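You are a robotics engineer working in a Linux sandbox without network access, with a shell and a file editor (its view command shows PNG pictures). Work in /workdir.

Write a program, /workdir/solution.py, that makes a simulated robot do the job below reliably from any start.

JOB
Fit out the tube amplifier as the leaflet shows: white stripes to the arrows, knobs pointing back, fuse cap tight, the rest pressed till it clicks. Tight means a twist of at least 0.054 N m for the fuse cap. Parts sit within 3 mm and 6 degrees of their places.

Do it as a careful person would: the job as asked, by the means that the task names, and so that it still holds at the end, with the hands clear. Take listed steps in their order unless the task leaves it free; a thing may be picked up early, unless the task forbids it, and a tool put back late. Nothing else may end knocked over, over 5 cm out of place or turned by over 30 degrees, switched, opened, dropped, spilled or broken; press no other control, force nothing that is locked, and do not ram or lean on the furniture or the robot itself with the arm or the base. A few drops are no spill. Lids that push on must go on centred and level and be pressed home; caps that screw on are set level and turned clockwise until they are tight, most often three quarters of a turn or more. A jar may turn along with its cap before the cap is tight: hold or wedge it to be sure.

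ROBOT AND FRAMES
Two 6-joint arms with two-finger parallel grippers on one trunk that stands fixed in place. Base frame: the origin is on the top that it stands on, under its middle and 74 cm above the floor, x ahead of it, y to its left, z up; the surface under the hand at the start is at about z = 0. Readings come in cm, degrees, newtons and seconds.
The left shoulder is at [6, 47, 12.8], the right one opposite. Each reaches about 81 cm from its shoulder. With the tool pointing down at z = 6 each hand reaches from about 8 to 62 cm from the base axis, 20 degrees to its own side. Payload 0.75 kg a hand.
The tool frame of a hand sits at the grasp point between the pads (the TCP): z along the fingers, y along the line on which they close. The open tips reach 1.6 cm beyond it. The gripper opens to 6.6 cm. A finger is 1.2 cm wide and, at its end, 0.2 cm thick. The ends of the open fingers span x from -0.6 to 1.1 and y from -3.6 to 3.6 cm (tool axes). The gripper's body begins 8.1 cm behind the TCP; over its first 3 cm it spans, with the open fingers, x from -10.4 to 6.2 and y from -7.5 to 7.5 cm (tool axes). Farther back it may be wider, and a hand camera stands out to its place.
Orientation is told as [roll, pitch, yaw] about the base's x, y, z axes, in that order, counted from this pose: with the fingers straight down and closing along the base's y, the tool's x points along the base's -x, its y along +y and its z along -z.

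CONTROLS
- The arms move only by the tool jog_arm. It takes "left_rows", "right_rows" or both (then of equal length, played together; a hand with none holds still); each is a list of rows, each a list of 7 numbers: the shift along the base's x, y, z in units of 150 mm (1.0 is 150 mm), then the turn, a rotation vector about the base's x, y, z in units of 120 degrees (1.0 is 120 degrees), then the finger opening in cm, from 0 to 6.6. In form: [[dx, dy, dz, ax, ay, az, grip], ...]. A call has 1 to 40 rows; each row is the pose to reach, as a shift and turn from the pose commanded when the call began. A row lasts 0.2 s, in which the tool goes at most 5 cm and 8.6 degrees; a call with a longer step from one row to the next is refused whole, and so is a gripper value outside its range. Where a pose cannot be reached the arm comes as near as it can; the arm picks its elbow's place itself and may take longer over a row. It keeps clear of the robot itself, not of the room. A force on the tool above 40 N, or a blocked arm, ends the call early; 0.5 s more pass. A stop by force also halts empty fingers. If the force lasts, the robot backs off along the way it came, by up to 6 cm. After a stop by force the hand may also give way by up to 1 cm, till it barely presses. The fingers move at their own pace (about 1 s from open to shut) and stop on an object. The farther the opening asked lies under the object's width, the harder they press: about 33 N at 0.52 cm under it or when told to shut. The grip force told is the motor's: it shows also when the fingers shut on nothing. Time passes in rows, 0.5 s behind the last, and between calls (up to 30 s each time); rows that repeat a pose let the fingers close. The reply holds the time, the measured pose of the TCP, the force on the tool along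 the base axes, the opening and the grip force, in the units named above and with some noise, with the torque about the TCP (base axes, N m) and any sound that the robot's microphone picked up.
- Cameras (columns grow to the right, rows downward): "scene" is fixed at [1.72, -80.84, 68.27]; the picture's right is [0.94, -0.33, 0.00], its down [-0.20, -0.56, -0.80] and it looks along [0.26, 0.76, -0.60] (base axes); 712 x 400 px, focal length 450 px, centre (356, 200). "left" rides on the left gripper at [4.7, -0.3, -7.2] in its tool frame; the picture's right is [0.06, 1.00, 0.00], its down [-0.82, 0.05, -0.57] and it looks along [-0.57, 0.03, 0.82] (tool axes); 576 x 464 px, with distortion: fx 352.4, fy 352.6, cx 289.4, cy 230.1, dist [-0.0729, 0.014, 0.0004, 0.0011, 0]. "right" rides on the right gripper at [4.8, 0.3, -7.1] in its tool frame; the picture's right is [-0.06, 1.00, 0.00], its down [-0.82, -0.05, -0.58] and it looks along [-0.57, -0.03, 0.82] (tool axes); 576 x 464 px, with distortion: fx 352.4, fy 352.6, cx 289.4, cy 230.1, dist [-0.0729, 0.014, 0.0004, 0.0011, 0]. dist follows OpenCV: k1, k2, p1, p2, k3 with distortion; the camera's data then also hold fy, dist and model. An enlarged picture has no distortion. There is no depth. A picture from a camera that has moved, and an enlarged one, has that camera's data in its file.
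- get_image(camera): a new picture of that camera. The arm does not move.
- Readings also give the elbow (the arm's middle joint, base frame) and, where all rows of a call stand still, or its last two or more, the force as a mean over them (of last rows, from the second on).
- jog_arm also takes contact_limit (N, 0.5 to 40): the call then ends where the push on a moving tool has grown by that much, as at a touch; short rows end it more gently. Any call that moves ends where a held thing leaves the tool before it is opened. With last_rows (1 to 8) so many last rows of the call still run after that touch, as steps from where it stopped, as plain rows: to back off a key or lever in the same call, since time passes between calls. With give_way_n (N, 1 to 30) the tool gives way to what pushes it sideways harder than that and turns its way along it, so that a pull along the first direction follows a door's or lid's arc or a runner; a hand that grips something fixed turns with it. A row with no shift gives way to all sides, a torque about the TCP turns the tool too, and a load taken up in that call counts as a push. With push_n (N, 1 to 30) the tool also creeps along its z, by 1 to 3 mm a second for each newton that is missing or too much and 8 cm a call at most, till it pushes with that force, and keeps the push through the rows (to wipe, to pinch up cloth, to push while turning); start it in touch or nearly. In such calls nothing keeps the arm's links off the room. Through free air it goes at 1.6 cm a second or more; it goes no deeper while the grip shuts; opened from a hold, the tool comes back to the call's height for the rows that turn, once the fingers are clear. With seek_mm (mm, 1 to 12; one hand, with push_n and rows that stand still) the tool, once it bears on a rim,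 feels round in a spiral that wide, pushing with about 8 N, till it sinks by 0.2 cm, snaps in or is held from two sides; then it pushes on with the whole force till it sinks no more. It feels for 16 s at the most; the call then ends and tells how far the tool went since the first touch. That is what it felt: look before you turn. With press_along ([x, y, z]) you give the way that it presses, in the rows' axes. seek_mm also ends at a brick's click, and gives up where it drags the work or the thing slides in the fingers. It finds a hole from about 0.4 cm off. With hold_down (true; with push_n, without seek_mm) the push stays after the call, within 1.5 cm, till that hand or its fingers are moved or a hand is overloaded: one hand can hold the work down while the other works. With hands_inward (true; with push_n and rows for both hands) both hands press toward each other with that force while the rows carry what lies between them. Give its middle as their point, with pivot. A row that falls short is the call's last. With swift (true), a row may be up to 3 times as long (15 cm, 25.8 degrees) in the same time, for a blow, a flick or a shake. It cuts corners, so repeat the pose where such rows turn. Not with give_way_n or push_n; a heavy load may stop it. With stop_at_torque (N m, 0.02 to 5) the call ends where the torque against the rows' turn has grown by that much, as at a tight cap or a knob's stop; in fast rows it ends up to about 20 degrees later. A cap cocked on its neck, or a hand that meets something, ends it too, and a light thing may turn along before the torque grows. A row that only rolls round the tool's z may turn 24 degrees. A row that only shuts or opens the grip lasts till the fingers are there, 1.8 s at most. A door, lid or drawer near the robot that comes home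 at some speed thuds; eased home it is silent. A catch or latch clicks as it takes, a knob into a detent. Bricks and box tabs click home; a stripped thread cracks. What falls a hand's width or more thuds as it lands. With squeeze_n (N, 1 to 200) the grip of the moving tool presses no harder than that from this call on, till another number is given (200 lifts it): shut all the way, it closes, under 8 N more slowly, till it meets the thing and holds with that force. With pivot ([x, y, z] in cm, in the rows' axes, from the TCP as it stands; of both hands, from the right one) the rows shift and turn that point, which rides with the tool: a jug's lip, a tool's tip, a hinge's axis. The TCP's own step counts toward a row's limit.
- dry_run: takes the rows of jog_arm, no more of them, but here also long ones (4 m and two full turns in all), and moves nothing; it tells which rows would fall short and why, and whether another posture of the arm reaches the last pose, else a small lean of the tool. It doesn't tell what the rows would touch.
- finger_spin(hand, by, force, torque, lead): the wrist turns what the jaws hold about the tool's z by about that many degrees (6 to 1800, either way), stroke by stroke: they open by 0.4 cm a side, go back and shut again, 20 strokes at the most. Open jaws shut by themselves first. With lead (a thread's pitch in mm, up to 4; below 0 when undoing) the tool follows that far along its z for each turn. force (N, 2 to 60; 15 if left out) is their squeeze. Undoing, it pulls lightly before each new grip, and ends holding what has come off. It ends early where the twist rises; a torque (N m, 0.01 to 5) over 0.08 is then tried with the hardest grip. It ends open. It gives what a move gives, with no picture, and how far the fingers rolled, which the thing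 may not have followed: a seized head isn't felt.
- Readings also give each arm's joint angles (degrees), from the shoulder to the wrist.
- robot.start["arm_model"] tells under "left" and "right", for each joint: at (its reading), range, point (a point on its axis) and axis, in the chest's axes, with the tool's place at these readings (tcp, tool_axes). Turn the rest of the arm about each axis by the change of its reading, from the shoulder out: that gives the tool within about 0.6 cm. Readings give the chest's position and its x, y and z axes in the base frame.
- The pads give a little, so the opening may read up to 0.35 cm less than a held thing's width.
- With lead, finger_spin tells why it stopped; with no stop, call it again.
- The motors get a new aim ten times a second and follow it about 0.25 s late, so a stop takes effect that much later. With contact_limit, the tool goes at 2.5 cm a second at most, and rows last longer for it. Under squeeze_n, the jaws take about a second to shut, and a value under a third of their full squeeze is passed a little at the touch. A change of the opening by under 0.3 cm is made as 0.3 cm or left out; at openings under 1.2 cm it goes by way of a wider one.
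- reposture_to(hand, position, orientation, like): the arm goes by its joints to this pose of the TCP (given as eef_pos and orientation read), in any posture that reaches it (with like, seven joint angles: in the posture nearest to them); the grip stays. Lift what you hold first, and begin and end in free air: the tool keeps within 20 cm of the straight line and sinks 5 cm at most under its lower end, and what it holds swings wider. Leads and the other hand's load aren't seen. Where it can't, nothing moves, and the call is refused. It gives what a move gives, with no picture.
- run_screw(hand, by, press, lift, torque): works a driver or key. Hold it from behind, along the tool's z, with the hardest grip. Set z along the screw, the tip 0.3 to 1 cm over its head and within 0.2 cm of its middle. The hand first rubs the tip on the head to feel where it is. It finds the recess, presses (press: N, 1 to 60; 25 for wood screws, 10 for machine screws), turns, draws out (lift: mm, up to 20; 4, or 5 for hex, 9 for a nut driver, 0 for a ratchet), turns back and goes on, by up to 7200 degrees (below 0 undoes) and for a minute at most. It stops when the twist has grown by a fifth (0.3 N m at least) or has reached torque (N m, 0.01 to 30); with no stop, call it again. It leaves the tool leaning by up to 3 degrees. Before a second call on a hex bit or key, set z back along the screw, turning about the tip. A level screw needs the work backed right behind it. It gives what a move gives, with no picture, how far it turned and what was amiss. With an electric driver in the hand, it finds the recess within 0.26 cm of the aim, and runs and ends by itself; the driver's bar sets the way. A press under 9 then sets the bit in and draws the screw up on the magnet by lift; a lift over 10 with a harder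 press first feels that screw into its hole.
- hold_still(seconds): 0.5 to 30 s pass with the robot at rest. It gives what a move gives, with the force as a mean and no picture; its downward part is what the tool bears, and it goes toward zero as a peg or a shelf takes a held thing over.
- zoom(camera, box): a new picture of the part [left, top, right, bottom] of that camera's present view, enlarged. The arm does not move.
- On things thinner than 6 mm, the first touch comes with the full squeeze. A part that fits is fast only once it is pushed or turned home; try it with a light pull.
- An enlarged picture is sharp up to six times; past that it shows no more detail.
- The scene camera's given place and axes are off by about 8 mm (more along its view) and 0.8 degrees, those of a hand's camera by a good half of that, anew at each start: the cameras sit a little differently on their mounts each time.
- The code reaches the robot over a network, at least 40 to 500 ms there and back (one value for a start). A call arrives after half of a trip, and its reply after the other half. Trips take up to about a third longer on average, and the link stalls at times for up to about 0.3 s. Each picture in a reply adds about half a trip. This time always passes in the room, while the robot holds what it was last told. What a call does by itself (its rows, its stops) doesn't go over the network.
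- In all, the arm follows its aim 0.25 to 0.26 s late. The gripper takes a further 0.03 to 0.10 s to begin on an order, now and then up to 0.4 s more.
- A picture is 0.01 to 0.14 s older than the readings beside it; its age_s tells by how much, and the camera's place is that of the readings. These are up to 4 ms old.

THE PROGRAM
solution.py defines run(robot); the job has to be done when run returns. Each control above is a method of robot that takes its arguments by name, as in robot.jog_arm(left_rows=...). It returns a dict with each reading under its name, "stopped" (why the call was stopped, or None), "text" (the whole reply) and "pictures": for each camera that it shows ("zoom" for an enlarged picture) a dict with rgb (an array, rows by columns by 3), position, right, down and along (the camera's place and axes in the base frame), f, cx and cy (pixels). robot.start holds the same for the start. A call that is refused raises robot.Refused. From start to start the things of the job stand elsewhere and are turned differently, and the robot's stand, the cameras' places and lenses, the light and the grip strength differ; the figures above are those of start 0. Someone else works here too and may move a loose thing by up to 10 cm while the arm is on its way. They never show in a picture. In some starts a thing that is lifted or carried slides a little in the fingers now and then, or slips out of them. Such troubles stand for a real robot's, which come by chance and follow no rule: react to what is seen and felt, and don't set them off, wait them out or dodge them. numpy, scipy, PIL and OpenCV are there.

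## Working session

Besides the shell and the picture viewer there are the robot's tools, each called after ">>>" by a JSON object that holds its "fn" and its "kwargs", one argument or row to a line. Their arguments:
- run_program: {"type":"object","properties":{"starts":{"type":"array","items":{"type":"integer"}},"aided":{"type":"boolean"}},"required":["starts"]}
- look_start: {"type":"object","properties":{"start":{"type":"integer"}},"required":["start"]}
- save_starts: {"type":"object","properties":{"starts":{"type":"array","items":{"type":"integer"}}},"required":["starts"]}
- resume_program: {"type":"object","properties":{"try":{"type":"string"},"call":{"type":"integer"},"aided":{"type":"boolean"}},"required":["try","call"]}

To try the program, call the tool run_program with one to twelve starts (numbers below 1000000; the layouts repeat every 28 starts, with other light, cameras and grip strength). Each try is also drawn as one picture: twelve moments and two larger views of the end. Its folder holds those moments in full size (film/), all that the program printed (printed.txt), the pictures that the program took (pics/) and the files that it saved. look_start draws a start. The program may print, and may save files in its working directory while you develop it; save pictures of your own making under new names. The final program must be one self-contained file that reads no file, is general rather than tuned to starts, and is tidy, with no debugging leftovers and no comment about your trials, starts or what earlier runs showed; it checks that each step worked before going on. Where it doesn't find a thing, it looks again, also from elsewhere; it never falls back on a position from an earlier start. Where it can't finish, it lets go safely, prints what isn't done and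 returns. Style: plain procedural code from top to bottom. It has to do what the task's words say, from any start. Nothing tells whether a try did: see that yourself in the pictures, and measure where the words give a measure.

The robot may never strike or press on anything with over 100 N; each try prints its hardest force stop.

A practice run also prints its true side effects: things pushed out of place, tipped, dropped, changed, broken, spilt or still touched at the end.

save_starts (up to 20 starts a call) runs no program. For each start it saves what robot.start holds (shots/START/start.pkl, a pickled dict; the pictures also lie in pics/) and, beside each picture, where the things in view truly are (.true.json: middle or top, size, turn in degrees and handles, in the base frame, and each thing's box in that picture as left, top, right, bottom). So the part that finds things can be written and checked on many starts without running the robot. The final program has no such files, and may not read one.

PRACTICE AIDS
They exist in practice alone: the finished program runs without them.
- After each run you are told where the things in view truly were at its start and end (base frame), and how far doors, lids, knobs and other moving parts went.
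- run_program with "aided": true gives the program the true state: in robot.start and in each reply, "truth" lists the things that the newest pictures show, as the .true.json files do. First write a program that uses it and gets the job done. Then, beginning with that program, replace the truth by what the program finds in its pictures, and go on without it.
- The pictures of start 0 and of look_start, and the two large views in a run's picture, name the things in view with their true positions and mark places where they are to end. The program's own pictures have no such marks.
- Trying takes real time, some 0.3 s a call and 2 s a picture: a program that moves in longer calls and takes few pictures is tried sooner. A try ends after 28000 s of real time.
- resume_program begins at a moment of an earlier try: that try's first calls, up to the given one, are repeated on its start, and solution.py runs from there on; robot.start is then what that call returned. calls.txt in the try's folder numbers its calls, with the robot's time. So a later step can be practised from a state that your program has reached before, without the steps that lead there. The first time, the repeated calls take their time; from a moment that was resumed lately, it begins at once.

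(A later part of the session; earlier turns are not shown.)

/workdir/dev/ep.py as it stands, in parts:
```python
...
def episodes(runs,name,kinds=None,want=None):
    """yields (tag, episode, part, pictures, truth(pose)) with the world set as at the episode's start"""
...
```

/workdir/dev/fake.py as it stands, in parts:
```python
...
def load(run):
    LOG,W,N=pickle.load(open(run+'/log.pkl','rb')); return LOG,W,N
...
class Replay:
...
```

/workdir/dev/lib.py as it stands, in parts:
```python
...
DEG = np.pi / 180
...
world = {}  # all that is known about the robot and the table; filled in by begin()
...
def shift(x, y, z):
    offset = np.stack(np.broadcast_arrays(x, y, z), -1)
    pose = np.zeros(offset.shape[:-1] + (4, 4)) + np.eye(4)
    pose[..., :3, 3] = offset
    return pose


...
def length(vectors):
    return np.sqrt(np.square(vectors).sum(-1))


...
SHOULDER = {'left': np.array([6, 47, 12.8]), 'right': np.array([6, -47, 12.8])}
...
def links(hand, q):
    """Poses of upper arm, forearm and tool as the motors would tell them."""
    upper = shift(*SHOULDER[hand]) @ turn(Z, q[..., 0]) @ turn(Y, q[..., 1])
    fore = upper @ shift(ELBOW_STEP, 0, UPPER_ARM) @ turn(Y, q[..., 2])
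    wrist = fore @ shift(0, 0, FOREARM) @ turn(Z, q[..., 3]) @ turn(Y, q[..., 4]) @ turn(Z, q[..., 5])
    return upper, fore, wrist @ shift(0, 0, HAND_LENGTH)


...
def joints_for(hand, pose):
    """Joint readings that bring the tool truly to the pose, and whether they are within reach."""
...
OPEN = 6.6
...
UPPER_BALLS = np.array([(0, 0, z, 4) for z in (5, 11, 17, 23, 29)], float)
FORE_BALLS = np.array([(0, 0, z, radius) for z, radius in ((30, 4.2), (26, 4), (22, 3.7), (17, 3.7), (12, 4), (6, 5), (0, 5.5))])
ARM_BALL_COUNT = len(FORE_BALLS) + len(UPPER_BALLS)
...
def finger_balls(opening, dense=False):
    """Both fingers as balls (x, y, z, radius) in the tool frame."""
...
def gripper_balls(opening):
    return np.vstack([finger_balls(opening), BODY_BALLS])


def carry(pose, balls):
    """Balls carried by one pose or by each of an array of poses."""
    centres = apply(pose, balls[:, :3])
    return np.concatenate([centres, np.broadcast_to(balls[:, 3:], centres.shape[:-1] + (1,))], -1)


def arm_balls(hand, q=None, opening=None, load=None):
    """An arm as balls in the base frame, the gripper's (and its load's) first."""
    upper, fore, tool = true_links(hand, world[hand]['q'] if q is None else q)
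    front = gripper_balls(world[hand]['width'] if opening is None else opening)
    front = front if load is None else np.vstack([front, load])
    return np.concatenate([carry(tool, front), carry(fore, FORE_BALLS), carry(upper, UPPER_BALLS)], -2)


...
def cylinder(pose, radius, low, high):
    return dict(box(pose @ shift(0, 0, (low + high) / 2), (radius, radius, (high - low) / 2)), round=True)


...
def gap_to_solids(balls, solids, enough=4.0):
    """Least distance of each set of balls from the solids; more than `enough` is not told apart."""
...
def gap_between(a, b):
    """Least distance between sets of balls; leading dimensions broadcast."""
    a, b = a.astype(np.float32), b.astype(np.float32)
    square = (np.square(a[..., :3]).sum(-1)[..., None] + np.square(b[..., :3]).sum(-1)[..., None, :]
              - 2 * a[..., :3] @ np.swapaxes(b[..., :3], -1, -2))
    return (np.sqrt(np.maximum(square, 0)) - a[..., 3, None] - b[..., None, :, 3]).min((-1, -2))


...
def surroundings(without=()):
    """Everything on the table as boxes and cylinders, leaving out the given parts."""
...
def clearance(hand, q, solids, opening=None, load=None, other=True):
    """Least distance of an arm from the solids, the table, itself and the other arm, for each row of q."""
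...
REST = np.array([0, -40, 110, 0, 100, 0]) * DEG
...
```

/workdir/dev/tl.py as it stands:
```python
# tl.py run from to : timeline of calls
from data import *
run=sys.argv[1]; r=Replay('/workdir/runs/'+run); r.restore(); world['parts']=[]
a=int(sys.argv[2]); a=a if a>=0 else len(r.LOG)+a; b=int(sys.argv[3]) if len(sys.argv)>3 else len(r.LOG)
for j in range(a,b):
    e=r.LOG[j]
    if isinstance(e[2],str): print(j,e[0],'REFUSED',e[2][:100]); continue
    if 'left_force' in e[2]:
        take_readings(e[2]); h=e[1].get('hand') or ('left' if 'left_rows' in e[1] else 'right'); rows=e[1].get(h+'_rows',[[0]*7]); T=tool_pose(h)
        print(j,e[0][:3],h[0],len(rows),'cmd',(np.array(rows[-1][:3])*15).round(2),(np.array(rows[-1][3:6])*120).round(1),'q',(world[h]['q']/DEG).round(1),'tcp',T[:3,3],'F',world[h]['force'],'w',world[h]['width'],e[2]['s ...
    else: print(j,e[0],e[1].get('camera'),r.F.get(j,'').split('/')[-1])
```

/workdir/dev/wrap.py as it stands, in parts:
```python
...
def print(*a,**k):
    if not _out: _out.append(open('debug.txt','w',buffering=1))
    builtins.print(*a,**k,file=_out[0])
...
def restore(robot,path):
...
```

```bash
cd /workdir; for d in runs/03[5-9]* runs/040_start7[0258]; do f=$d/debug.txt; [ -f $f ] || f=$d/printed.txt; echo "#### $d"; awk '/== shield/{p=1} /== fuse/{p=0} p' $f | grep -v -E "relook|rest fit|checkpoint|pick |pass " | cut -c1-230 | head -32; done 2>/dev/null | head -170
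```

```text
#### runs/035_start2
#### runs/036_start2
#### runs/037_start11
#### runs/037_start22
#### runs/037_start5
#### runs/038_start28
== shield 0
  hover right 0.8 [  80.   31.   60.  -30.   76. -115.]
  held 0.74 None [-0.01 -0.8  -0.13  0.14  0.04 -0.22] [0.12 0.04 0.02] t1 y-165
   6.00:0 5.76:0 5.64:2 5.25:1 
     dab [-0. -0.] [-0.01 -0.03  5.25]
  [748 jog_arm] None heard: snap
   5.25:1 4.19:0(0.14) 3.18:1(0.19) 2.17:1(0.10) 1.29:1 0.60:1 0.13:2 0.12:8(0.12) 0.11:7 0.10:10 0.10:14 0.09:16 -0.01:22 CLICK
== shield 0
  held 0.68 None [-1.25  0.49  0.06 -0.09 -0.07  0.17] [0.23 0.06 0.05] t47 y-154
  hover left 0.4 [-68.  36.  46.  -0.  97. -21.]
  held 0.69 None [ 0.04  0.04 -0.21  0.02  0.01 -0.07] [ 0.17 -0.01 -0.02] t0 y44
   6.03:0 5.70:1 5.06:1 
     dab [-0. -0.] [0.07 0.02 5.06]
  [846 jog_arm] None heard: snap
   5.06:1 4.03:1(0.12) 3.14:0 2.29:0(0.16) 1.61:2(0.11) 0.92:1 0.40:0 0.10:8 0.11:4 0.09:12 0.09:9 0.08:14 0.08:14 0.06:17 0.05:21 -0.17:25(0.12) CLICK
#### runs/038_start31
== shield 0
  hover right 1.3 [ 27.  21.  82.  44.  63. 102.]
  held 0.66 None [ 1.39 -0.75 -0.34  0.06  0.16 -0.1 ] [ 0.06 -0.08  0.03] t1 y-89
   5.97:-1 5.84:1 5.62:1 5.20:2 
     dab [-0. -0.] [-0.02 -0.03  5.2 ]
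  [592 jog_arm] None heard: snap
   5.20:2 4.25:0(0.11) 3.36:2(0.11) 2.04:0(0.12) 1.07:2(0.17) 0.19:1 0.13:7(0.13) 0.13:7 0.13:10 0.12:16 0.11:20 0.09:22 0.09:24 0.01:23 CLICK
== shield 0
  held 0.73 None [ 0.05  0.06 -0.04 -0.02 -0.06  0.01] [ 0.1  -0.09  0.01] t68 y-109
  hover left 1.6 [ -54.   47.   39.  -25.   58. -136.]
  held 0.63 None [-0.64  1.01 -0.26 -0.15 -0.15 -0.2 ] [ 0.11 -0.07 -0.02] t0 y-179
   5.91:-0 5.85:0(0.12) 5.77:-1(0.19) 5.17:0(0.15) 
     dab [-0. -0.] [-0.15 -0.01  5.17]
  [685 jog_arm] None heard: snap
   5.17:0 4.08:0(0.14) 2.98:1(0.16) 2.22:0(0.21) 0.97:1(0.20) 0.43:2 0.14:4 0.14:6 0.14:9 0.12:12 0.10:17 0.09:17 0.10:16 0.09:20 0.09:18(0.14) -0.00:26 CLICK
#### runs/038_start34
#### runs/038_start39
#### runs/039_start34
#### runs/040_start70
== shield 0
  hover right 1.3 [ 90.  31.  66. -45.  84.  92.]
  held 0.7 None [-0.83  0.2  -0.26  0.21 -0.05 -0.1 ] [ 0.18  0.13 -0.02] t0 y-178
   5.98:-0 5.54:2 5.47:-1 5.31:1 4.80:0(0.12) 
     dab [-0. -0.] [ 0.05 -0.11  4.8 ]
   4.80:0 3.78:2 2.88:2(0.11) 1.74:2(0.11) 0.86:2 0.81:10 0.81:10 0.81:12 0.80:17 0.78:21 0.77:20 0.76:24 0.76:32 
  held 0.67 None [ 1.01 -0.72 -0.28  0.04  0.09  0.01] [0.14 0.08 0.01] t1 y-178
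  no click at [ 0.06 -0.1   0.79]
  stands 0.71 [   0.63    1.1  -179.89    0.02   -0.15    0.81] [ 0.14  0.1  -0.01] t1 y-178
  top left 0 0.7
  [789 jog_arm] stopped in row 4 (left hand): the force on the tool passed its limit at 40 N (the readings are from after the stop); the commanded pose is now the measured one 
   0.74:-1 0.15:0(0.17) 0.05:7 0.04:12 0.03:15 0.03:15 0.03:18 0.04:19 0.03:22 0.03:30 0.03:36 
  stands 0.72 [   0.96    1.47 -179.88    0.02   -0.15    0.83] [ 0.15  0.12 -0.03] t1 y-178
  top left 0 0.6
  [819 jog_arm] stopped in row 4 (left hand): the force on the tool passed its limit at 43 N (the readings are from after the stop); the commanded pose is now the measured one 
   0.71:-1 0.02:5 0.03:6 0.04:9 0.02:14 0.02:17 0.02:19 0.02:22 0.01:32 0.02:33 0.02:35 0.01:36 
  stands 0.74 [  -0.02    1.68 -179.89    0.04   -0.11    0.82] [ 0.1   0.09 -0.02] t1 y-178
  top left 0 0.7
  [845 jog_arm] None heard: snap
   0.65:1 -0.00:2 -0.33:1 -0.62:3 -0.61:10(0.14) -0.61:6 -0.62:10 -0.63:11 -0.65:16 -0.68:20 -0.74:26(0.15) CLICK
== shield 0
  hover left 1.8 [ -61.    9.   99.  -46.   44. -111.]
  held 0.66 None [-0.46  1.44  1.71 -0.17 -0.06 -0.11] [0.22 0.14 0.03] t1 y77
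   5.98:-0 5.93:1(0.17) 5.66:2 5.28:1 
     dab [-0. -0.] [-0.    0.01  5.28]
   5.28:1 4.37:1 3.25:1 2.24:1(0.13) 1.33:0 0.81:4 0.81:5 0.79:12 0.80:13 0.79:17 0.79:18 0.78:21 0.74:24 0.73:27 0.72:27 0.69:31 
  held 0.63 None [-0.27  2.72 -0.62 -0.25 -0.03  0.08] [0.3  0.13 0.02] t1 y76
  no click at [-0.12 -0.23  0.78]
  stands 0.63 [ 0.82  0.26 74.6   0.05 -0.12  0.79] [0.24 0.15 0.01] t1 y76
  top right 0 0.7
  [951 jog_arm] stopped in row 4 (right hand): the force on the tool passed its limit at 42 N (the readings are from after the stop); the commanded pose is now the measured one 
   0.66:0 0.15:1 -0.03:3 -0.04:4 -0.04:7 -0.01:11 -0.02:15 -0.02:19 -0.02:22 -0.02:26 -0.03:30 -0.03:31 -0.04:36 -0.02:36 
#### runs/040_start72
== shield 0
  hover right 2.1 [ 85.  37.  63. -62.  70.  85.]
  held 0.69 None [ 0.85 -0.46  0.49  0.23  0.09  0.06] [ 0.01  0.01 -0.03] t1 y-165
   5.92:-0 5.59:1(0.15) 5.18:1 
     dab [-0. -0.] [-0.   -0.04  5.18]
  [743 jog_arm] None heard: snap
   5.18:1 4.31:0(0.15) 3.42:1 2.20:0(0.14) 1.17:1(0.15) 0.86:3(0.13) 0.24:2 0.16:8(0.10) 0.16:8 0.15:12 0.14:15 0.14:19 0.14:21 0.05:27 CLICK
== shield 0
  held 0.76 None [-0.55 -0.03 -1.85  0.01  0.09 -0.  ] [ 0.04  0.03 -0.09] t60 y-128
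  hover left 0.4 [ -63.   25.   63.   -0.   94. -133.]
  held 0.63 None [-0.79 -0.3   0.32 -0.07 -0.1  -0.15] [0.22 0.05 0.11] t1 y165
   6.03:-0 5.94:1(0.11) 5.79:-0(0.16) 5.39:1 4.97:0(0.14) 
     dab [-0. -0.] [-0.01  0.14  4.97]
   4.97:0 4.15:1(0.16) 3.18:1 2.16:1(0.16) 1.23:2(0.18) 0.74:10(0.19) 0.74:11 0.74:11 0.74:18 0.74:21 0.73:19 0.72:23 0.69:21 -0.04:23(0.15) -0.60:22 -0.83:24 
  held 0.47 None [-172.19   46.28    0.66    0.03   -0.12    6.41] [0.14 0.06 1.2 ] t2 y166
  no click at [-0.03  0.28  6.  ]
shield: the shield stops 6.0 cm from its seat
== shield 1
  held 0.67 None [-114.68  -14.59  133.43    0.22   -4.8    -0.3 ] [ 0.14 -0.04  0.1 ] t88 y7
  held 0.65 None [-2.4   0.83 -0.57 -0.07 -0.12 -0.03] [ 0.19  0.13 -0.01] t64 y59
  hover left 0.4 [ -63.   26.   62.    0.   94. -134.]
  held 0.64 None [-1.22  1.11 -0.05 -0.18 -0.16  0.08] [0.25 0.18 0.08] t2 y-15
   5.92:-0 5.70:1 5.57:1(0.11) 5.04:1 
     dab [-0. -0.] [-0.01  0.03  5.04]
   5.04:1 3.96:0(0.23) 2.99:1(0.23) 1.67:1(0.21) 0.83:1(0.23) 0.76:12(0.21) 0.75:8 0.76:11 0.76:16 0.76:18 0.76:20 0.68:23 0.66:22 -0.15:22 -0.20:25 -1.17:23(0.13) 
  held 0.47 None [171.96 -45.69  -1.45  -0.15  -0.2    6.18] [0.45 0.37 1.81] t2 y-14
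  no click at [-0.39  0.01  5.59]
shield: the shield stops 5.6 cm from its seat
== shield 2
  set down [11.4  5.2  6. ] -1.0
  held 0.43 None [ 0.9   0.2  -0.1  -0.31 -0.49 -0.05] [0.23 0.3  1.8 ] t1 y-180
   0.77:0 0.30:0(0.19) -0.08:1 -0.31:1 -0.63:3 -0.96:1 
#### runs/040_start75
== shield 0
  hover right 0.8 [ 48.  23.  72.  29.  75. 108.]
  held 0.71 None [ 0.41  1.1  -0.3  -0.17  0.12 -0.24] [-0.06 -0.13  0.11] t1 y-61
   6.00:0 5.85:2 5.62:0 5.26:0 
     dab [-0. -0.] [-0.02 -0.03  5.26]
  [879 jog_arm] None heard: snap
   5.26:0 4.41:1 3.58:1(0.11) 2.58:1 1.76:-0(0.11) 0.85:1 0.30:2 0.09:4 0.08:7 0.06:10 0.07:11 0.06:14 0.05:20 0.04:22 0.04:25 0.02:25 -0.11:28 CLICK
== shield 0
  [899 jog_arm] stopped in row 7 (left hand): the held thing left the tool; the commanded pose is now the measured one 
shield: the shield slipped out of the fingers
== shield 1
  held 0.73 None [ 1.1   0.92  0.24  0.3  -0.15 -0.03] [-0.19  0.13  0.02] t38 y130
  hover right 0.5 [ 58.  38.  42.  10.  88. 139.]
  held 0.71 None [-0.54 -0.64 -0.12  0.09 -0.23 -0.08] [-0.16 -0.15  0.05] t1 y14
   6.01:0(0.15) 6.06:0 5.36:2 4.63:1(0.25) 
     dab [-0. -0.] [ 0.02 -0.25  4.63]
  [1014 jog_arm] None heard: snap
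   4.63:1 3.66:2(0.15) 2.86:2(0.14) 1.83:2 1.10:-0(0.12) 0.73:2 0.70:7 0.71:8 0.70:11 0.69:9 0.69:17 0.66:20 0.64:20 -0.38:22(0.10) CLICK
#### runs/040_start78
== shield 0
  hover right 1.3 [ 36.  36.  58.  40.  61. 116.]
  held 0.69 None [-0.28  0.34  0.64  0.   -0.01 -0.32] [ 0.07 -0.04  0.08] t1 y-92
   5.81:0 5.42:1 4.84:-1(0.22) 
     dab [-0. -0.] [-0.17 -0.14  4.84]
   4.84:-1 3.70:-0 2.76:1 1.94:1 1.36:1 0.88:3 0.73:6 0.73:6 0.73:6 0.72:14 0.71:18 0.69:19 0.68:23 0.67:26 0.65:30 
  held 0.62 None [ 0.58 -0.97  0.06  0.06  0.05  0.04] [ 0.09 -0.07  0.07] t1 y-92
  no click at [-0.16 -0.03  0.73]
  stands 0.72 [ 0.43 -0.09 -0.08 -0.01  0.02  0.15] [ 0.11 -0.06 -0.05] t0 y-97
shield: there is no way to press on the shield
== shield 1
  stands 0.66 [ 0.45 -0.31 -0.08  0.07 -0.05  0.1 ] [ 0.04  0.01 -0.  ] t0 y-97
shield: there is no way to press on the shield
== shield 2
  stands 0.68 [ 0.29 -0.35 -0.08  0.14 -0.09  0.13] [-0.02  0.05 -0.03] t0 y-97
shield: there is no way to press on the shield
== shield 3
  stands 0.68 [-0.49  0.26 -0.08  0.09 -0.13  0.1 ] [-0.01  0.05 -0.  ] t0 y-97
shield: there is no way to press on the shield
== shield 4
  stands 0.66 [-0.18 -0.1  -0.08  0.05 -0.14  0.12] [ 0.05  0.07 -0.02] t0 y-97
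shield: there is no way to press on the shield
== letting go 0
Not done: shield, shield, fuse, cap, jewel, knob, knob
calls 804 cpu 60
```

```bash
cd /workdir; cat runs/040_start57/debug.txt | cut -c1-200 | head -40; echo; cat runs/040_start81/debug.txt | cut -c1-200 | head -40; ls runs/040_start57 runs/040_start57/film; cat dev/ep.py dev/ed.py dev/t58.py
```

```text
== getting ready 0
left [ 4.75 -0.28 -7.18] [ 0.02  0.06 -0.07] [0.15 0.02 0.  ]
right [ 4.75  0.28 -7.18] [ 0.03 -0.13 -0.05] [0.15 0.02 0.  ]
calibrated on 22 pictures to 0.26 px
checkpoint job0 call 73
== capacitor 0
capacitor: the left camera cannot get a view of the capacitor
== capacitor 1
capacitor: the left camera cannot get a view of the capacitor
== capacitor 2
capacitor: the left camera cannot get a view of the capacitor
== capacitor 3
capacitor: the left camera cannot get a view of the capacitor
== capacitor 4
capacitor: the left camera cannot get a view of the capacitor
== letting go 0
Not done: capacitor, rectifier, power, power, preamp, preamp, shield, shield, fuse, cap, jewel, knob, knob
calls 217 cpu 108

== getting ready 0
Traceback (most recent call last):
  File "solution.py", line 2323, in run
    try: _main(Proxy(robot))
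         ~~~~~^^^^^^^^^^^^^^
  File "solution.py", line 2263, in run
    if persist('getting ready', get_ready):
       ~~~~~~~^^^^^^^^^^^^^^^^^^^^^^^^^^^^
  File "solution.py", line 2239, in persist
    step(setbacks)
    ~~~~^^^^^^^^^^
  File "solution.py", line 2230, in get_ready
    calibrate_on_chassis(overview)
    ~~~~~~~~~~~~~~~~~~~~^^^^^^^^^^
  File "solution.py", line 1394, in calibrate_on_chassis
    pictures = photograph_chassis('left') + photograph_chassis('right') + overview
               ~~~~~~~~~~~~~~~~~~^^^^^^^^
  File "solution.py", line 1346, in photograph_chassis
    weights, chosen = np.array([3, 2, 1.5, 1, 1.5, 0.7]), [q[0]]
                                                           ~^^^
IndexError: index 0 is out of bounds for axis 0 with size 0

calls 34 cpu 2
runs/040_start57:
calls.txt
cp_job0.pkl
debug.txt
episodes.pkl
film
film.png
log.pkl
pics
printed.txt
solution.py

runs/040_start57/film:
00_0s.png
01_31s.png
02_53s.png
03_79s.png
04_112s.png
05_147s.png
06_198s.png
07_247s.png
08_313s.png
09_407s.png
10_481s.png
11_580s.png
from data import *
import glob,copy
TRUE={'capacitor':'filter','rectifier':'brown','power':'black','preamp':'small','shield':'tube shield','cap':'fuse cap','jewel':'pilot','knob':'pointer','fuse':'glass fuse'}
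def episodes(runs,name,kinds=None,want=None):
    """yields (tag, episode, part, pictures, truth(pose)) with the world set as at the episode's start"""
    for run in sorted(f for p in runs.split() for f in glob.glob('/workdir/runs/'+p)):
        if not glob.glob(run+'/episodes.pkl'): continue
        r=Replay(run); ch=[t for e in r.LOG if isinstance(e[2],dict) for t in e[2].get('truth') or [] if 'chassis' in t['name']]
        for e in pickle.load(open(run+'/episodes.pkl','rb')):
            if e['name']!=name: continue
            W=copy.deepcopy(e['state'][0]); part=W['parts'][e['index'][0]] if e['index'] else None
            if kinds and part['kind'] not in kinds or want and not want(e): continue
            world.clear(); world.update(W); world.update(robot=r,marks=deck_marks(draw_deck()),passes={},grasps={})
            for h in HANDS: world[h]['lens']['rgb']=np.zeros((464,576,3),np.uint8)
            P=[dict(p,rgb=cv2.imread(r.F[p['call']])[:,:,::-1].copy()) for p in e['pictures']]
            def truth(kind,pose):
                if not ch: return None
                M=world['chassis']@shift(-.1,.3,0)@inverse(shift(*ch[0]['centre'][:2],0)@turn(Z,ch[0]['yaw']*DEG)); mid=apply(pose,middle_of(kind))
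                c=[t for x in r.LOG[e['call']+1:e['end']+1] if isinstance(x[2],dict) for t in x[2].get('truth') or [] if t['name'].startswith(TRUE[kind])]
                if not c: return None
                t=min(c,key=lambda t:length(apply(M,t['centre'])-mid)); ax=(M@turn(Z,t['yaw']*DEG)@turn(Y,t['tilt']*DEG))[:3,2]
                return (apply(M,t['centre'])-mid).round(2),t['tilt'],round(angle_between(ax,pose[:3,2])/DEG)
            yield run.split('/')[-1].replace('_start','/')+':'+str(e['call']),e,part,P,truth
def sub(f,a,b,n=1):
    p='/workdir/src/'+f; s=open(p).read(); assert s.count(a)>=1,(f,a)
    if n: assert s.count(a)==n,(f,a,s.count(a))
    open(p,'w').write(s.replace(a,b))
def redef(f,name,new):
    """replace a top-level function"""
    import re
    p='/workdir/src/'+f; s=open(p).read(); a=s.index('def '+name+'('); m=re.search(r'\n\n\n(?=\S)|\n*\Z',s[a:]); b=a+m.start()
    open(p,'w').write(s[:a]+new.strip('\n')+s[b:] if new.strip() else s[:a]+s[b:].lstrip('\n'))
from ep import *
import lib
for tag,e,part,P,truth in episodes(sys.argv[1],'measure_resting',sys.argv[2].split() or None):
    Q=list(P)
    def vp(*a,**k):
        if not Q: raise Setback('more pictures wanted')
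        return Q.pop(0)
    lib.view_part=vp; lib.nearest_hand=lambda p:'left'; lib.print=lambda *a:out.append(a[1]); out=[]
    try: measure_resting(part); print(tag,part['kind'],out,truth(part['kind'],part['pose']))
    except Setback as x: print(tag,x)
```

```bash
cd /workdir; awk '/== shield 2/{p=1} p' runs/040_start72/debug.txt | cut -c1-200; grep -l seek_mm dev/*.py; cat dev/fake.py dev/data.py
```

```text
== shield 2
  set down [11.4  5.2  6. ] -1.0
  held 0.43 None [ 0.9   0.2  -0.1  -0.31 -0.49 -0.05] [0.23 0.3  1.8 ] t1 y-180
   0.77:0 0.30:0(0.19) -0.08:1 -0.31:1 -0.63:3 -0.96:1 
shield: the shield is no longer where it was seen
== shield 3
shield: the shield is no longer where it was seen
== shield 4
shield: no loose shield is to be seen
== letting go 0
Not done: shield, fuse, cap, jewel, knob, knob
calls 1089 cpu 124
"""offline robots: Ideal (kinematics only) and Replay (recorded replies)"""
import pickle, cv2, glob, numpy as np, sys, time
sys.path.insert(0,'/workdir/dev')
import lib
from lib import *
np.set_printoptions(precision=2,suppress=True,linewidth=190)
def load(run):
    LOG,W,N=pickle.load(open(run+'/log.pkl','rb')); return LOG,W,N
def rgbs(run):
    return sorted(f for f in glob.glob(run+'/pics/*.png') if not f.split('/')[-1].startswith('000_'))
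def picfiles(run,LOG):
    F=sorted(rgbs(run),key=lambda f:int(f.split('/')[-1].split('_')[0])); I=[i for i,e in enumerate(LOG) if e[0] in('get_image','zoom') and isinstance(e[2],dict)]
    return dict(zip(I,F[len(F)-len(I):]))
class Refused(Exception): pass
class Replay:
    Refused=Refused
    def __init__(s,run):
        s.LOG,s.W,s.N=load(run); s.i=0; s.F=picfiles(run,s.LOG); s.start=s.LOG[0][2]
        for c,p in s.start.get('pictures',{}).items():
            f=glob.glob(f'{run}/pics/000_{c}.png'); p['rgb']=cv2.imread(f[0])[:,:,::-1].copy() if f else np.zeros((464,576,3),np.uint8)
    def reply(s,i):
        r=s.LOG[i][2]
        if i in s.F: r=dict(r,pictures={c:dict(p,rgb=cv2.imread(s.F[i])[:,:,::-1].copy()) for c,p in r['pictures'].items()})
        return r
    def __getattr__(s,name):
        def call(**kw):
            s.i+=1
            if s.i>=len(s.LOG) or s.LOG[s.i][0]!=name: raise SystemExit(f'replay diverges at {s.i}: {name}')
            if isinstance(s.LOG[s.i][2],str): raise Refused(s.LOG[s.i][2])
            return s.reply(s.i)
        return call
    def restore(s):
        """calibrated world as at the end of the run"""
        begin(s)
        for k,v in s.W.items():
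            if k in HANDS: world[k].update({a:b for a,b in v.items() if a!='lens'})
            else: world[k]=v
    def picture(s,i):
        j=i
        while s.LOG[j][0] in('get_image','zoom','dry_run') or isinstance(s.LOG[j][2],str): j-=1
        take_readings(s.LOG[j][2]); s.i=i-1; e=s.LOG[i]
        p=take_picture(e[1]['camera']) if e[0]=='get_image' else take_picture(e[1]['camera'],np.zeros(3),1)
        p['index']=i; return p
class Ideal:
    Refused=Refused
    def __init__(s,n=0):
        s.start=pickle.load(open(f'/workdir/shots/{n}/start.pkl','rb')); s.state=dict(s.start); s.calls=0; s.rows=0
    def jog_arm(s,**kw):
        s.calls+=1
        for h in HANDS:
            rows=kw.get(h+'_rows')
            if not rows: continue
            R=np.array([[0]*7]+rows); s.rows+=len(rows); assert len(rows)<=40
            rot=Rotation.from_rotvec(R[:,3:6]*120*DEG)
            assert length(np.diff(R[:,:3],axis=0)).max()*15<=5 and (rot[1:]*rot[:-1].inv()).magnitude().max()<8.6*DEG,'step too long'
            T=links(h,world[h]['q'])[2]; T=frame(rot[-1].as_matrix()@T[:3,:3],T[:3,3]+R[-1,:3]*15)
            q=joints_for(h,T)[0]; q7=np.insert(q*JOINT_SIGN[h]/DEG,2,0)
            s.state.update({h+'_joint angles':q7,h+'_eef_pos':T[:3,3],h+'_orientation':Rotation.from_matrix((T@FINGERS_DOWN)[:3,:3]).as_euler('xyz',degrees=True),h+'_width':R[-1,6]})
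        return dict(s.state,stopped=None)
    def get_image(s,camera):
        C=camera_pose(camera,world[camera]['q'])
        return {'pictures':{camera:dict(s.start['pictures'][camera],position=C[:3,3],right=C[:3,0],down=C[:3,1],along=C[:3,2])}}
from fake import *
RUNS=['013_start0','013_start3']+['014_start%d'%n for n in (1,4,6,9,11,12,21,22,24)]
KIND={'fil':'capacitor','bro':'rectifier','bla':'power','sma':'preamp','tub':'shield','fus':'cap','pil':'jewel','poi':'knob','gla':'fuse','dri':'block','amp':'amp'}
def opened(run):
    r=Replay('/workdir/runs/'+run); r.restore(); T=r.N['truth']
    ch=[t for t in T if 'chassis' in t['name']][0]
    W=world['chassis']@inverse(shift(*ch['centre'][:2],0)@turn(Z,ch['yaw']*DEG))
    for t in T: t['at']=apply(W,t['centre']); t['kind']='leaflet' if 'leaf' in t['name'] else KIND[t['name'][:3]]
    return r,T
def at_checkpoint(run,name):
    """Replay of a (possibly resumed) run, with the world of a checkpoint; gives replay, LOG index of the checkpoint"""
    r=Replay('/workdir/runs/'+run); n,W=pickle.load(open(f'/workdir/runs/{run}/cp_{name}.pkl','rb'))
    world.clear(); world.update(W); world.update(robot=r,marks=deck_marks(draw_deck()),passes={},grasps={})
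    for h in HANDS: world[h]['lens']['rgb']=np.zeros((464,576,3),np.uint8)
    world.setdefault('clicks',0); world.setdefault('tried',[])
    for p in world['parts']: p.setdefault('width',0)
    total=len(open(f'/workdir/runs/{run}/calls.txt').read().strip().split('\n')); base=total-(len(r.LOG)-1)
    return r,n-base
```

View /workdir/runs/040_start57/film/05_147s.png

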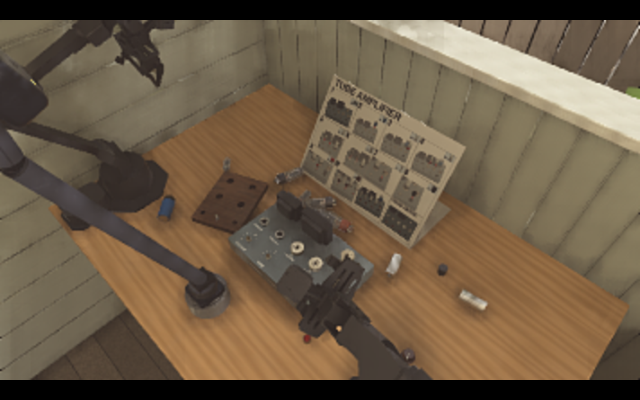

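```bash
cd /workdir/dev; cat > t59.py <<'E'
from ep import *
import lib
for tag,e,part,P,truth in episodes('040_start57','measure_resting'):
    print(tag,len(P),part['pose'].round(2), e['error'])
    print('q',world['left']['q']/DEG, world['right']['q']/DEG)
    for f in world['fixtures']: print(f['pose'][:3,3],f['half'])
    for p in world['parts']: print(p['kind'],p['pose'][:3,3],p['pose'][2,2].round(2))
    print(clearance('left',world['left']['q'],surroundings(),OPEN))
    break
E
OMP_NUM_THREADS=1 python3 t59.py; python3 tl.py 040_start57 72 82
```

```text
040/57:73 0 [[-0.    0.71 -0.71  9.67]
 [-0.   -0.71 -0.71 33.08]
 [-1.    0.    0.    1.73]
 [ 0.    0.    0.    1.  ]] the left camera cannot get a view of the capacitor
q [ -0.75 -40.53 110.94   0.46 100.    -1.45] [  0.99 -39.74 109.37  -0.6  100.08   0.97]
[21.83 -7.75  2.6 ] [16.  10.   2.6]
[28.72  3.42  5.3 ] [3.7 2.7 5.3]
[28.72 -6.98  6.  ] [4.8 2.9 6. ]
[ 28.93 -17.68   5.88] [1.65 1.65 0.68]
[ 21.96 -20.55   5.88] [1.65 1.65 0.68]
[21.83 -7.35  5.88] [1.65 1.65 0.68]
[ 21.89 -13.75   5.88] [1.65 1.65 0.68]
[21.7   5.05  5.6 ] [1.25 1.25 0.4 ]
[21.76 -0.95  5.6 ] [1.25 1.25 0.4 ]
[15.31  3.68  5.97] [0.35 0.35 0.77]
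[15.39 -3.82  5.97] [0.35 0.35 0.77]
[ 15.35 -19.02   6.22] [0.7  0.7  1.02]
[ 15.27 -11.82   5.7 ] [0.6 0.6 0.5]
[54.81 -3.88 12.36] [ 1.  22.  16.5]
[21.58 20.22  1.  ] [9.5 7.2 1. ]
capacitor [ 9.67 33.08  1.73] 0.0
rectifier [ 38.09 -10.01   1.71] 0.09
power [36.1  16.74  1.67] -0.02
power [41.67 -1.05  1.67] -0.02
shield [ 42.58 -42.2    1.4 ] 0.0
shield [ 34.19 -27.09   1.4 ] 0.0
preamp [31.44 35.06  1.04] 0.0
preamp [39.49  7.14  1.04] 0.0
jewel [  8.99 -23.93   0.  ] 1.0
knob [ 22.14 -42.37   0.  ] 1.0
knob [ 19.84 -29.28   0.  ] 1.0
cap [ 45.02 -35.3    0.  ] 1.0
fuse [14.72 16.95  0.4 ] 1.0
0.18732905387878418
72 jog r 6 cmd [-0.13 -1.87  0.48] [  3.8   2.3 -12.3] q [ 13.9 -35.  114.7   2.7  76.4 -27. ] tcp [ 30.16 -39.83  27.82] F [-0.2  0.7 -1.3] w 6.59  
73 jog r 11 cmd [-7.42 -7.04  2.3 ] [  3.9  15.  -40. ] q [  1.  -39.7 109.4  -0.6 100.1   1. ] tcp [ 22.99 -46.73  30.37] F [-0.8  1.4 -1.8] w 6.59  
74 jog l 8 cmd [0. 0. 0.] [0. 0. 0.] q [ -0.6 -40.6 110.9   0.5 100.1  -1.4] tcp [21.58 47.77 29.65] F [0.  0.2 0.2] w 6.59  
75 jog r 8 cmd [ 0.  0. -0.] [-0.  0. -0.] q [  0.8 -39.9 109.   -0.6 100.1   1.1] tcp [ 22.99 -46.81  30.6 ] F [-0.8  0.  -0.8] w 6.59  
76 jog l 18 cmd [ 5.   -5.12 -4.9 ] [-36.4  -5.6  75.6] q [ -3.4 -44.  126.1 -10.7  70.8 -84.1] tcp [27.12 42.74 24.53] F [1.  0.1 2.1] w 6.59  
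77 jog l 14 cmd [-1.33 -1.27 -2.89] [-32.7  17.5  52.5] q [  -0.7  -46.7  133.6  -18.9   68.5 -141.2] tcp [25.63 41.25 21.49] F [ 0.5 -0.6  1.7] w 6.59  
78 get_image left 100_left.png
79 jog l 10 cmd [16.77 -1.64  7.6 ] [-0.5 -0.6 -0.1] q [  -2.7  -12.9   97.9  -18.    69.5 -144.8] tcp [42.45 39.81 28.25] F [-2.2  0.4 -2.4] w 6.59  
80 get_image left 103_left.png
81 jog l 13 cmd [ -3.5  -25.96   0.36] [ -4.4 -10.2 -39.9] q [ -36.4    0.7   85.7  -24.    60.8 -134. ] tcp [39.09 13.72 28.27] F [-2.9  1.  -1.2] w 6.59  
```

```bash
cd /workdir/dev; cat > t59.py <<'E'
from ep import *
import lib
for tag,e,part,P,truth in episodes('040_start57','measure_resting'):
    hand='left'; q=world[hand]['q'][None]; solids=surroundings()
    balls=arm_balls(hand,q,OPEN); front, _, behind = np.split(balls, [-ARM_BALL_COUNT, 2 - ARM_BALL_COUNT], axis=1)
    print(gap_between(front,behind)-1, gap_to_solids(balls[:, :-len(UPPER_BALLS)], solids))
    g=length(front[0,:,None,:3]-behind[0,None,:,:3])-front[0,:,None,3]-behind[0,None,:,3]
    i,j=np.unravel_index(g.argmin(),g.shape); print(i,len(front[0]),j,gripper_balls(OPEN)[i],FORE_BALLS[j+2])
    for q5 in (20,40,60,70,80,90,100,110,120):
        qq=np.tile(REST,(12,1)); qq[:,4]=q5*DEG; qq[:,5]=np.arange(-165,180,30)*DEG
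        balls=arm_balls(hand,qq,OPEN); front, _, behind = np.split(balls, [-ARM_BALL_COUNT, 2 - ARM_BALL_COUNT], axis=1)
        print(q5,(gap_between(front,behind)-1).round(1))
    break
E
OMP_NUM_THREADS=1 python3 t59.py; diff ../backup/src_5/02_space.py ../src/02_space.py; diff ../backup/src_4/02_space.py ../src/02_space.py | head -40
```

```text
[0.19] [4.]
57 58 0 [  0.    0.  -16.5   3. ] [ 0.   0.  22.   3.7]
20 [3.6 3.6 3.6 3.6 3.6 3.6 3.6 3.6 3.6 3.6 3.6 3.6]
40 [3.2 3.2 3.1 3.1 3.1 3.1 3.1 3.1 3.1 3.2 3.2 3.2]
60 [2.5 2.5 2.4 2.4 2.3 2.3 2.3 2.3 2.4 2.4 2.5 2.5]
70 [2.1 2.  2.  1.9 1.9 1.8 1.8 1.9 1.9 2.  2.  2.1]
80 [1.6 1.5 1.5 1.4 1.3 1.3 1.3 1.4 1.4 1.5 1.6 1.6]
90 [1.  1.  0.9 0.8 0.8 0.8 0.8 0.8 0.9 1.  1.  0.9]
100 [-0.4  0.4  0.3  0.3  0.2  0.2  0.2  0.2  0.3  0.4  0.4 -0.4]
110 [-2.2 -0.2 -0.3 -0.3 -0.4 -0.4 -0.4 -0.4 -0.3 -0.2 -0.1 -2.3]
120 [-4.2 -0.9 -0.9 -0.9 -1.  -1.  -1.  -1.  -0.9 -0.8 -1.  -4.3]
118c118,119
<     gaps, pedestal = [], cylinder(shift(*SHOULDER[hand][:2], 0), 18, 0, 20)  # the robot keeps its hand out of this
---
>     opening = world[hand]['width'] if opening is None else opening
>     gaps, barred = [], cylinder(shift(*SHOULDER[hand][:2], 0), 11.9, -5, 10.3)  # the robot keeps its hand out of this
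122,125c123,125
<         walls = np.minimum(np.minimum(TABLE_BACK - balls[..., X], TABLE_LEFT - balls[..., Y]), balls[..., Z])
<         gap = np.minimum(gap_to_solids(balls[:, :-len(UPPER_BALLS)], solids), (walls - balls[..., 3]).min(-1))
<         gap = np.minimum(gap, gap_between(front, behind))
<         gap = np.minimum(gap, distance_to(pedestal, apply(tool_pose(hand, some), (0, 0, -12))))
---
>         walls = np.minimum(np.minimum(TABLE_BACK - balls[..., X], TABLE_LEFT - balls[..., Y]), balls[..., Z]) - balls[..., 3]
>         found = [walls.min(-1), gap_to_solids(balls[:, :-len(UPPER_BALLS)], solids), gap_between(front, behind) - 1,
>                  gap_to_solids(carry(links(hand, some)[2], gripper_balls(opening)), [barred])]
127,128c127,128
<             gap = np.minimum(gap, gap_between(balls, arm_balls(OTHER[hand], load=load_of(OTHER[hand]))))
<         gaps.append(gap)
---
>             found.append(gap_between(balls, arm_balls(OTHER[hand], load=load_of(OTHER[hand]))))
>         gaps.append(np.min(found, 0))
```

```bash
cd /workdir/dev; ls -lt | head -14; cat e14.py; cat t56.py t55.py | head -70
```

```text
total 7016
-rw-r--r-- 1 agent agent     889 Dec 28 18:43 t59.py
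-rw-r--r-- 1 agent agent     469 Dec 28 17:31 t58.py
-rw-r--r-- 1 agent agent  113737 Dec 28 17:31 lib.py
-rw-r--r-- 1 agent agent  113582 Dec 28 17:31 lib0.py
-rw-r--r-- 1 agent agent     652 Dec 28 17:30 t57.py
-rw-r--r-- 1 agent agent    1502 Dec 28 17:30 t56.py
-rw-r--r-- 1 agent agent    1959 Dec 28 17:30 ep.py
-rw-r--r-- 1 agent agent     421 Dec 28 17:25 reepisode.py
-rw-r--r-- 1 agent agent    5474 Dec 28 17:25 wrap.py
-rw-r--r-- 1 agent agent     981 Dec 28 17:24 t55.py
-rw-r--r-- 1 agent agent   23008 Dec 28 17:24 keepedge.pkl
-rw-r--r-- 1 agent agent    1263 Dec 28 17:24 t54.py
-rw-r--r-- 1 agent agent     637 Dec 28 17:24 t41.py
def experiment(robot):
    begin(robot); world['fixtures']=[]
    for h in HANDS: travel(h,REST)
    out=[]; R=np.random.default_rng(int(robot.start['left_eef_pos'][0]*100))
    for k in range(260):
        h=HANDS[k%2]; side=1 if h=='left' else -1; post=k%5==4
        centre=np.zeros(2) if post else SHOULDER[h][:2]
        while True:
            bearing=side*(R.uniform(-20,110) if post else R.uniform(-120,20))*DEG; z=R.choice([R.uniform(1,5),R.uniform(1,30)])
            rot=turn(Z,R.uniform(0,6.3))@turn(Y,R.uniform(0,95)*DEG)@FINGERS_DOWN@turn(Z,R.uniform(0,6.3))
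            r=np.arange(32,0,-2.); P=shift(centre[0]+r*np.cos(bearing),centre[1]+r*np.sin(bearing),z)@rot
            q,ok=joints_for(h,P); ok&=(joint_margin(q)>2*DEG)&(np.abs(q-q[0]).max(1)<70*DEG)
            n=np.argmin(np.r_[ok,False])
            if n>=9: break
        way=world[h]['q']+(q[0]-world[h]['q'])*np.linspace(0,1,9)[1:-1,None]
        T=np.concatenate([links(h,way)[2],P[:n]])
        st=difference(command_for(h,world[h]['q'],world[h]['lead']),T)
        try: rep=robot.dry_run(**{h+'_rows':np.c_[st[:,3:]/15,st[:,:3]/(120*DEG),np.full(len(st),3.3)].tolist()})
        except robot.Refused: continue
        out.append((h,post,T,rep['text']))
        if k<3: print(rep['text'][:700], {a for a in rep})
    NOTES['probes']=out
from ep import *
def options(kind, views, spots):
    model, found = pattern(surface_of(kind), 0.55), []
    materials = {corner[2] for corner in OUTLINES[kind]} - {None}
    spots = spots[gap_at(spots + (0, 0, 0.5), views[0]['solids']) > 0.3]
    on_block = distance_to(block_solid(world['block']), spots + (0, 0, 1)) < 0
    tops = spots + np.outer(on_block, (0, 0, BLOCK_TOP))
    for rest, tops in [(rest, tops) for rest in rest_poses(kind)] + [(np.eye(4), tops[on_block])]:
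        tops = tops[standing_out(tops + apply(rest, middle_of(kind)), views, materials) > 0.05]
        lying = abs(rest[Z, Z]) < 0.99
        found.append(best_pose(model, placed(tops, np.arange(0, 360, 15 if lying else 360) * DEG) @ rest, views, middle_of(kind)))
    return found
for tag,e,part,P,truth in episodes(sys.argv[1],'measure_resting',sys.argv[2].split()):
    kind=part['kind']; P=P[:2]
    if len(P)<2: continue
    nb=[s for o in world['parts'] if o is not part for s in part_solids(o['kind'],o['pose'])]
    views=[weigh_colours(p,standing_solids()+nb) for p in P]; near=length(TABLE_SPOTS[:,:2]-apply(part['pose'],middle_of(kind))[:2])<2.2
    out=[]
    for pose,c in options(kind,views,TABLE_SPOTS[near]):
        if pose is None: continue
        p2,f=fit_edges(kind,pose,P,free_on_top(.25),surroundings([part])); out.append(f'{np.arccos(pose[2,2])/DEG:.0f}:{c:.2f}/{f:.2f}')
    print(tag,kind,'true',(truth(kind,part['pose']) or [0,0])[1],'was',round(np.arccos(part['pose'][2,2])/DEG),' '.join(out))
from data import *
r=Replay('/workdir/runs/039_start34'); r.restore(); E=pickle.load(open('keepedge.pkl','rb'))
def gaps(h,q,op,H=9.5):
    B=arm_balls(h,q,op); nf=len(finger_balls(op)); c=[cylinder(shift(*SHOULDER[h][:2],0),11,-5,H)]; up=[cylinder(shift(*SHOULDER[h][:2],0),6.5,0,17)]
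    return gap_to_solids(B[None,:nf],c)[0],gap_to_solids(B[None,nf:-5],c)[0],gap_between(B[:-ARM_BALL_COUNT],B[2-ARM_BALL_COUNT:]),gap_to_solids(B[None,:-ARM_BALL_COUNT],up)[0]
for op in (3.3,6.6):
    G=np.array([gaps(h,joints_for(h,P)[0],op) for h,P,_,_ in E]); w=G[:,:3].argmin(1)
    for k in range(3): print(op,k,(w==k).sum(),np.percentile(G[w==k,k],[0,10,50,90,97,100]))
    print('all',np.sort(G.min(1))[-10:])
r=Replay('/workdir/runs/038_start34'); r.restore(); world['parts']=[]
for j in (617,665,676,812,878):
    take_readings(r.LOG[j][2]); print(j,world['left']['width'],np.array(gaps('left',world['left']['q'],world['left']['width'])),np.array(gaps('left',world['left']['q'],6.6)))
```

```bash
cd /workdir/dev; cat > t60.py <<'E'
from data import *
r=Replay('/workdir/runs/039_start34'); r.restore(); E=pickle.load(open('keepedge.pkl','rb'))
rows=[]
for h,P,a,b in E:
    q=joints_for(h,P)[0]; B=arm_balls(h,q,3.3); nf=len(finger_balls(3.3))
    bar=gap_to_solids(carry(links(h,q)[2],gripper_balls(3.3))[None],[cylinder(shift(*SHOULDER[h][:2], 0), 11.9, -5, 10.3)])[0]
    f=B[:-ARM_BALL_COUNT]; be=B[2-ARM_BALL_COUNT:]
    g=length(f[:,None,:3]-be[None,:,:3])-f[:,None,3]-be[None,:,3]
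    if bar>0: 
        i,j=np.unravel_index(g[:-1].argmin(),g[:-1].shape)
        print((q/DEG).round(),round(bar,1),'axis',g[-1].min().round(1),'rest',g[:-1].min().round(1),i-nf,j)
print(len(E))
E
OMP_NUM_THREADS=1 python3 t60.py; cat t54.py
```

```text
[  -3.    8.  141.   36.   87. -140.] 1.5 axis 2.2 rest 3.8 11 0
[-51. -18. 152.  -0.  47. 116.] 0.1 axis 4.0 rest 7.2 12 0
[ -41.    8.  139.   19.   74. -144.] 1.2 axis 2.9 rest 5.1 11 0
[-55.   7. 144. -31.  76. 105.] 0.4 axis 2.7 rest 5.2 12 0
[ 29.  14. 130.   8.  88. -72.] 0.9 axis 2.1 rest 4.1 12 0
[112. -30. 149.  -9.  61. 126.] 0.6 axis 3.4 rest 6.3 12 0
[-32. -58. 148.   3.  91. 114.] 2.0 axis 2.0 rest 3.9 12 0
[-122.    2.  143.   23.   73.  -87.] 0.3 axis 2.9 rest 5.4 12 0
[ 41.   7. 140. -22.  74.  -9.] 1.0 axis 2.9 rest 5.3 12 0
[-47. -18. 152.  -3.  47. 120.] 0.1 axis 4.0 rest 7.2 12 0
[  13.  -20.  152.   -0.   47. -116.] 0.2 axis 4.0 rest 7.2 12 0
[ 27. -28. 156.  42.  71.  17.] 0.2 axis 3.0 rest 5.6 12 0
[-51.  12. 145.  47.  76.  33.] 0.1 axis 2.8 rest 5.2 12 0
[ -2. -59. 147.  -3.  93.  55.] 2.7 axis 1.9 rest 3.7 12 0
[-46.  14. 134.  11.  79.  70.] 1.0 axis 2.6 rest 5.0 12 0
[  50.    8.  142.  -21.   73. -100.] 0.8 axis 2.9 rest 5.5 12 0
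[ -75.  -25.  153.   19.   52. -143.] 0.4 axis 3.8 rest 6.9 12 0
[ -85.   11.  137.   26.   85. -132.] 1.2 axis 2.3 rest 4.3 11 0
[ -10.   -6.  147.   28.   64. -100.] 1.3 axis 3.3 rest 6.1 12 0
[-114.  -14.  147.   23.   65. -159.] 1.4 axis 3.3 rest 5.7 11 0
[-70.  -2. 138.   9.  76. -87.] 1.0 axis 2.7 rest 5.2 12 0
[-27. -25. 149.  21. 106. 115.] 1.1 axis 1.1 rest 2.3 12 0
[ 69.  15. 142.  31.  86. 147.] 0.1 axis 2.3 rest 3.6 9 0
[-22.   1. 157. -59.  55.  99.] 0.1 axis 3.7 rest 6.7 12 0
[-82.  40. 133.  34.  93.  16.] 1.0 axis 1.8 rest 3.6 12 0
[-10.  -8. 147.  -3.  57.  86.] 0.4 axis 3.6 rest 6.6 12 0
[-37.  20. 140.  36.  85.  34.] 0.7 axis 2.3 rest 4.4 12 0
[  7.  39. 133.  33.  93.  56.] 1.0 axis 1.8 rest 3.6 12 0
[-76.   9. 143.  32.  70.  20.] 1.0 axis 3.1 rest 5.7 12 0
[-37.   4. 135. -14.  82. -54.] 1.1 axis 2.4 rest 4.7 12 0
[ 69. -14. 149. -13.  57. 140.] 0.3 axis 3.6 rest 6.6 12 0
[-84. -24. 154. -23.  53.  -8.] 0.1 axis 3.8 rest 6.8 12 0
[-77. -63. 139.  -8. 108. -70.] 4.0 axis 1.0 rest 2.1 12 0
[-31.  18. 138.  25.  81.  27.] 0.7 axis 2.5 rest 4.8 12 0
[146. -42. 144. -10. 102. 150.] 2.6 axis 1.3 rest 1.3 9 0
[ -9. -22. 149.  -8.  58.  66.] 0.8 axis 3.6 rest 6.6 12 0
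[ 35.  -5. 148. -23.  56. -93.] 0.8 axis 3.7 rest 6.7 12 0
[ -7.  41. 159. 101.  97. -52.] 0.2 axis 1.6 rest 3.3 12 0
[ 82. -16. 149.  -9.  59.  94.] 0.5 axis 3.5 rest 6.5 12 0
[ -52.   22.  145.   48.   79. -131.] 0.3 axis 2.6 rest 4.9 12 0
[-139.    4.  142.   27.   79.  -96.] 0.7 axis 2.6 rest 5.0 12 0
[ 22.   9. 136. -15.  80. -53.] 0.6 axis 2.5 rest 4.8 12 0
[ 91. -39. 150. -36. 113.  22.] 4.0 axis 0.7 rest 1.6 12 0
[ -34.  -20.  151.    3.   51. -141.] 1.3 axis 3.8 rest 6.6 10 5
[  8. -23. 154. -18.  51.  -9.] 0.4 axis 3.8 rest 7.0 12 0
[-21. -15. 149.  -5.  55. -40.] 1.1 axis 3.7 rest 6.7 12 0
[-14.  13. 137. -24.  82. 128.] 1.5 axis 2.4 rest 4.7 12 0
[-43.   5. 130.  -7.  91. -43.] 1.1 axis 2.0 rest 3.9 12 0
[-79. -16. 149. -25.  59. -90.] 1.0 axis 3.5 rest 6.5 12 0
[-45.  -6. 146. -18.  59. 100.] 0.7 axis 3.5 rest 6.4 12 0
[ -4. -25. 151. -16.  55. 119.] 1.1 axis 3.7 rest 6.7 12 0
[-18.  -4. 147.  23.  65.  97.] 0.1 axis 3.3 rest 6.0 12 0
[-20. -13. 142.  15. 115. -48.] 3.4 axis 0.6 rest 1.3 12 0
[ -7.  -2. 143. -14.  67. -94.] 1.5 axis 3.2 rest 5.9 12 0
[ -15.  -43.  141.   16.  107. -115.] 4.0 axis 1.0 rest 2.2 12 0
[  34.  -20.  156.  -68.  102. -103.] 2.7 axis 1.3 rest 1.4 10 5
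[ -24.  -22.  153.   -3.   49. -137.] 1.0 axis 3.9 rest 6.2 10 5
[-27. -48. 153. -31.  93. -63.] 1.6 axis 1.9 rest 2.7 6 5
[   4.  -11.  146.   -3.   60. -101.] 1.0 axis 3.5 rest 6.4 12 0
[-39.  -8. 140.  -5.  72. 113.] 1.5 axis 2.9 rest 5.5 12 0
[ 14. -19. 151.  25.  55.  47.] 0.4 axis 3.7 rest 6.8 12 0
[ -8. -59. 161. -41.  83.  -8.] 0.5 axis 2.4 rest 3.6 6 5
[ 15.  -4. 143.  22.  69.  67.] 1.6 axis 3.1 rest 5.8 12 0
[ -68.  -15.  140.   24.  111. -125.] 3.8 axis 0.8 rest 1.7 12 0
[-93.  -8. 158.  53.  99. -73.] 0.1 axis 1.5 rest 3.1 12 0
[-71.  -0. 140. -13.  74. 108.] 0.6 axis 2.9 rest 5.4 12 0
125
from data import *
import re,plot
r=Replay('/workdir/runs/039_start34'); r.restore(); E=[]
for h,post,T,text in r.N['probes']:
    m=re.search(r'\(row (\d+): the arm would meet.*?short by ([\d.]+) cm and ([\d.]+)',text)
    if post or not m or int(m.group(1))<9: continue
    i,d,a=int(m.group(1))-1,float(m.group(2)),float(m.group(3))
    P=shift(*unit(T[i-1][:3,3]-T[i][:3,3])*min(d,2))@T[i]; E.append((h,P,d,a))
print(len(E),np.percentile([e[2] for e in E],[0,10,50,90,100]),np.percentile([e[3] for e in E],[50,90,100]))
pickle.dump(E,open('keepedge.pkl','wb'))
ims=[]
for op in (3.3,6.6):
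  B=np.array([arm_balls(h,joints_for(h,P)[0],op) for h,P,_,_ in E]); nf=len(finger_balls(op))
  own=gap_between(B[:,:-ARM_BALL_COUNT],B[:,2-ARM_BALL_COUNT:])
  B[...,:2]-=np.array([SHOULDER[e[0]][:2] for e in E])[:,None]
  for name,sl in(('fingers',slice(0,nf)),('body',slice(nf,nf+len(BODY_BALLS)+2))):
    b=B[:,sl].reshape(-1,4); ims.append(plot.scatter(length(b[:,:2])-b[:,3],b[:,2],None,f'{name} {op}',xl=(0,20),yl=(0,25)))
  print(np.sort(own)[:20])
b=B[:,:nf+len(BODY_BALLS)].reshape(-1,4); b=b[(b[:,2]<8)&(b[:,2]>0)]; 
ims.append(plot.scatter(b[:,0]-b[:,3]*unit(b[:,:2])[:,0],b[:,1]-b[:,3]*unit(b[:,:2])[:,1],None,'xy',xl=(-20,20),yl=(-20,20)))
plot.save(ims,3)
```

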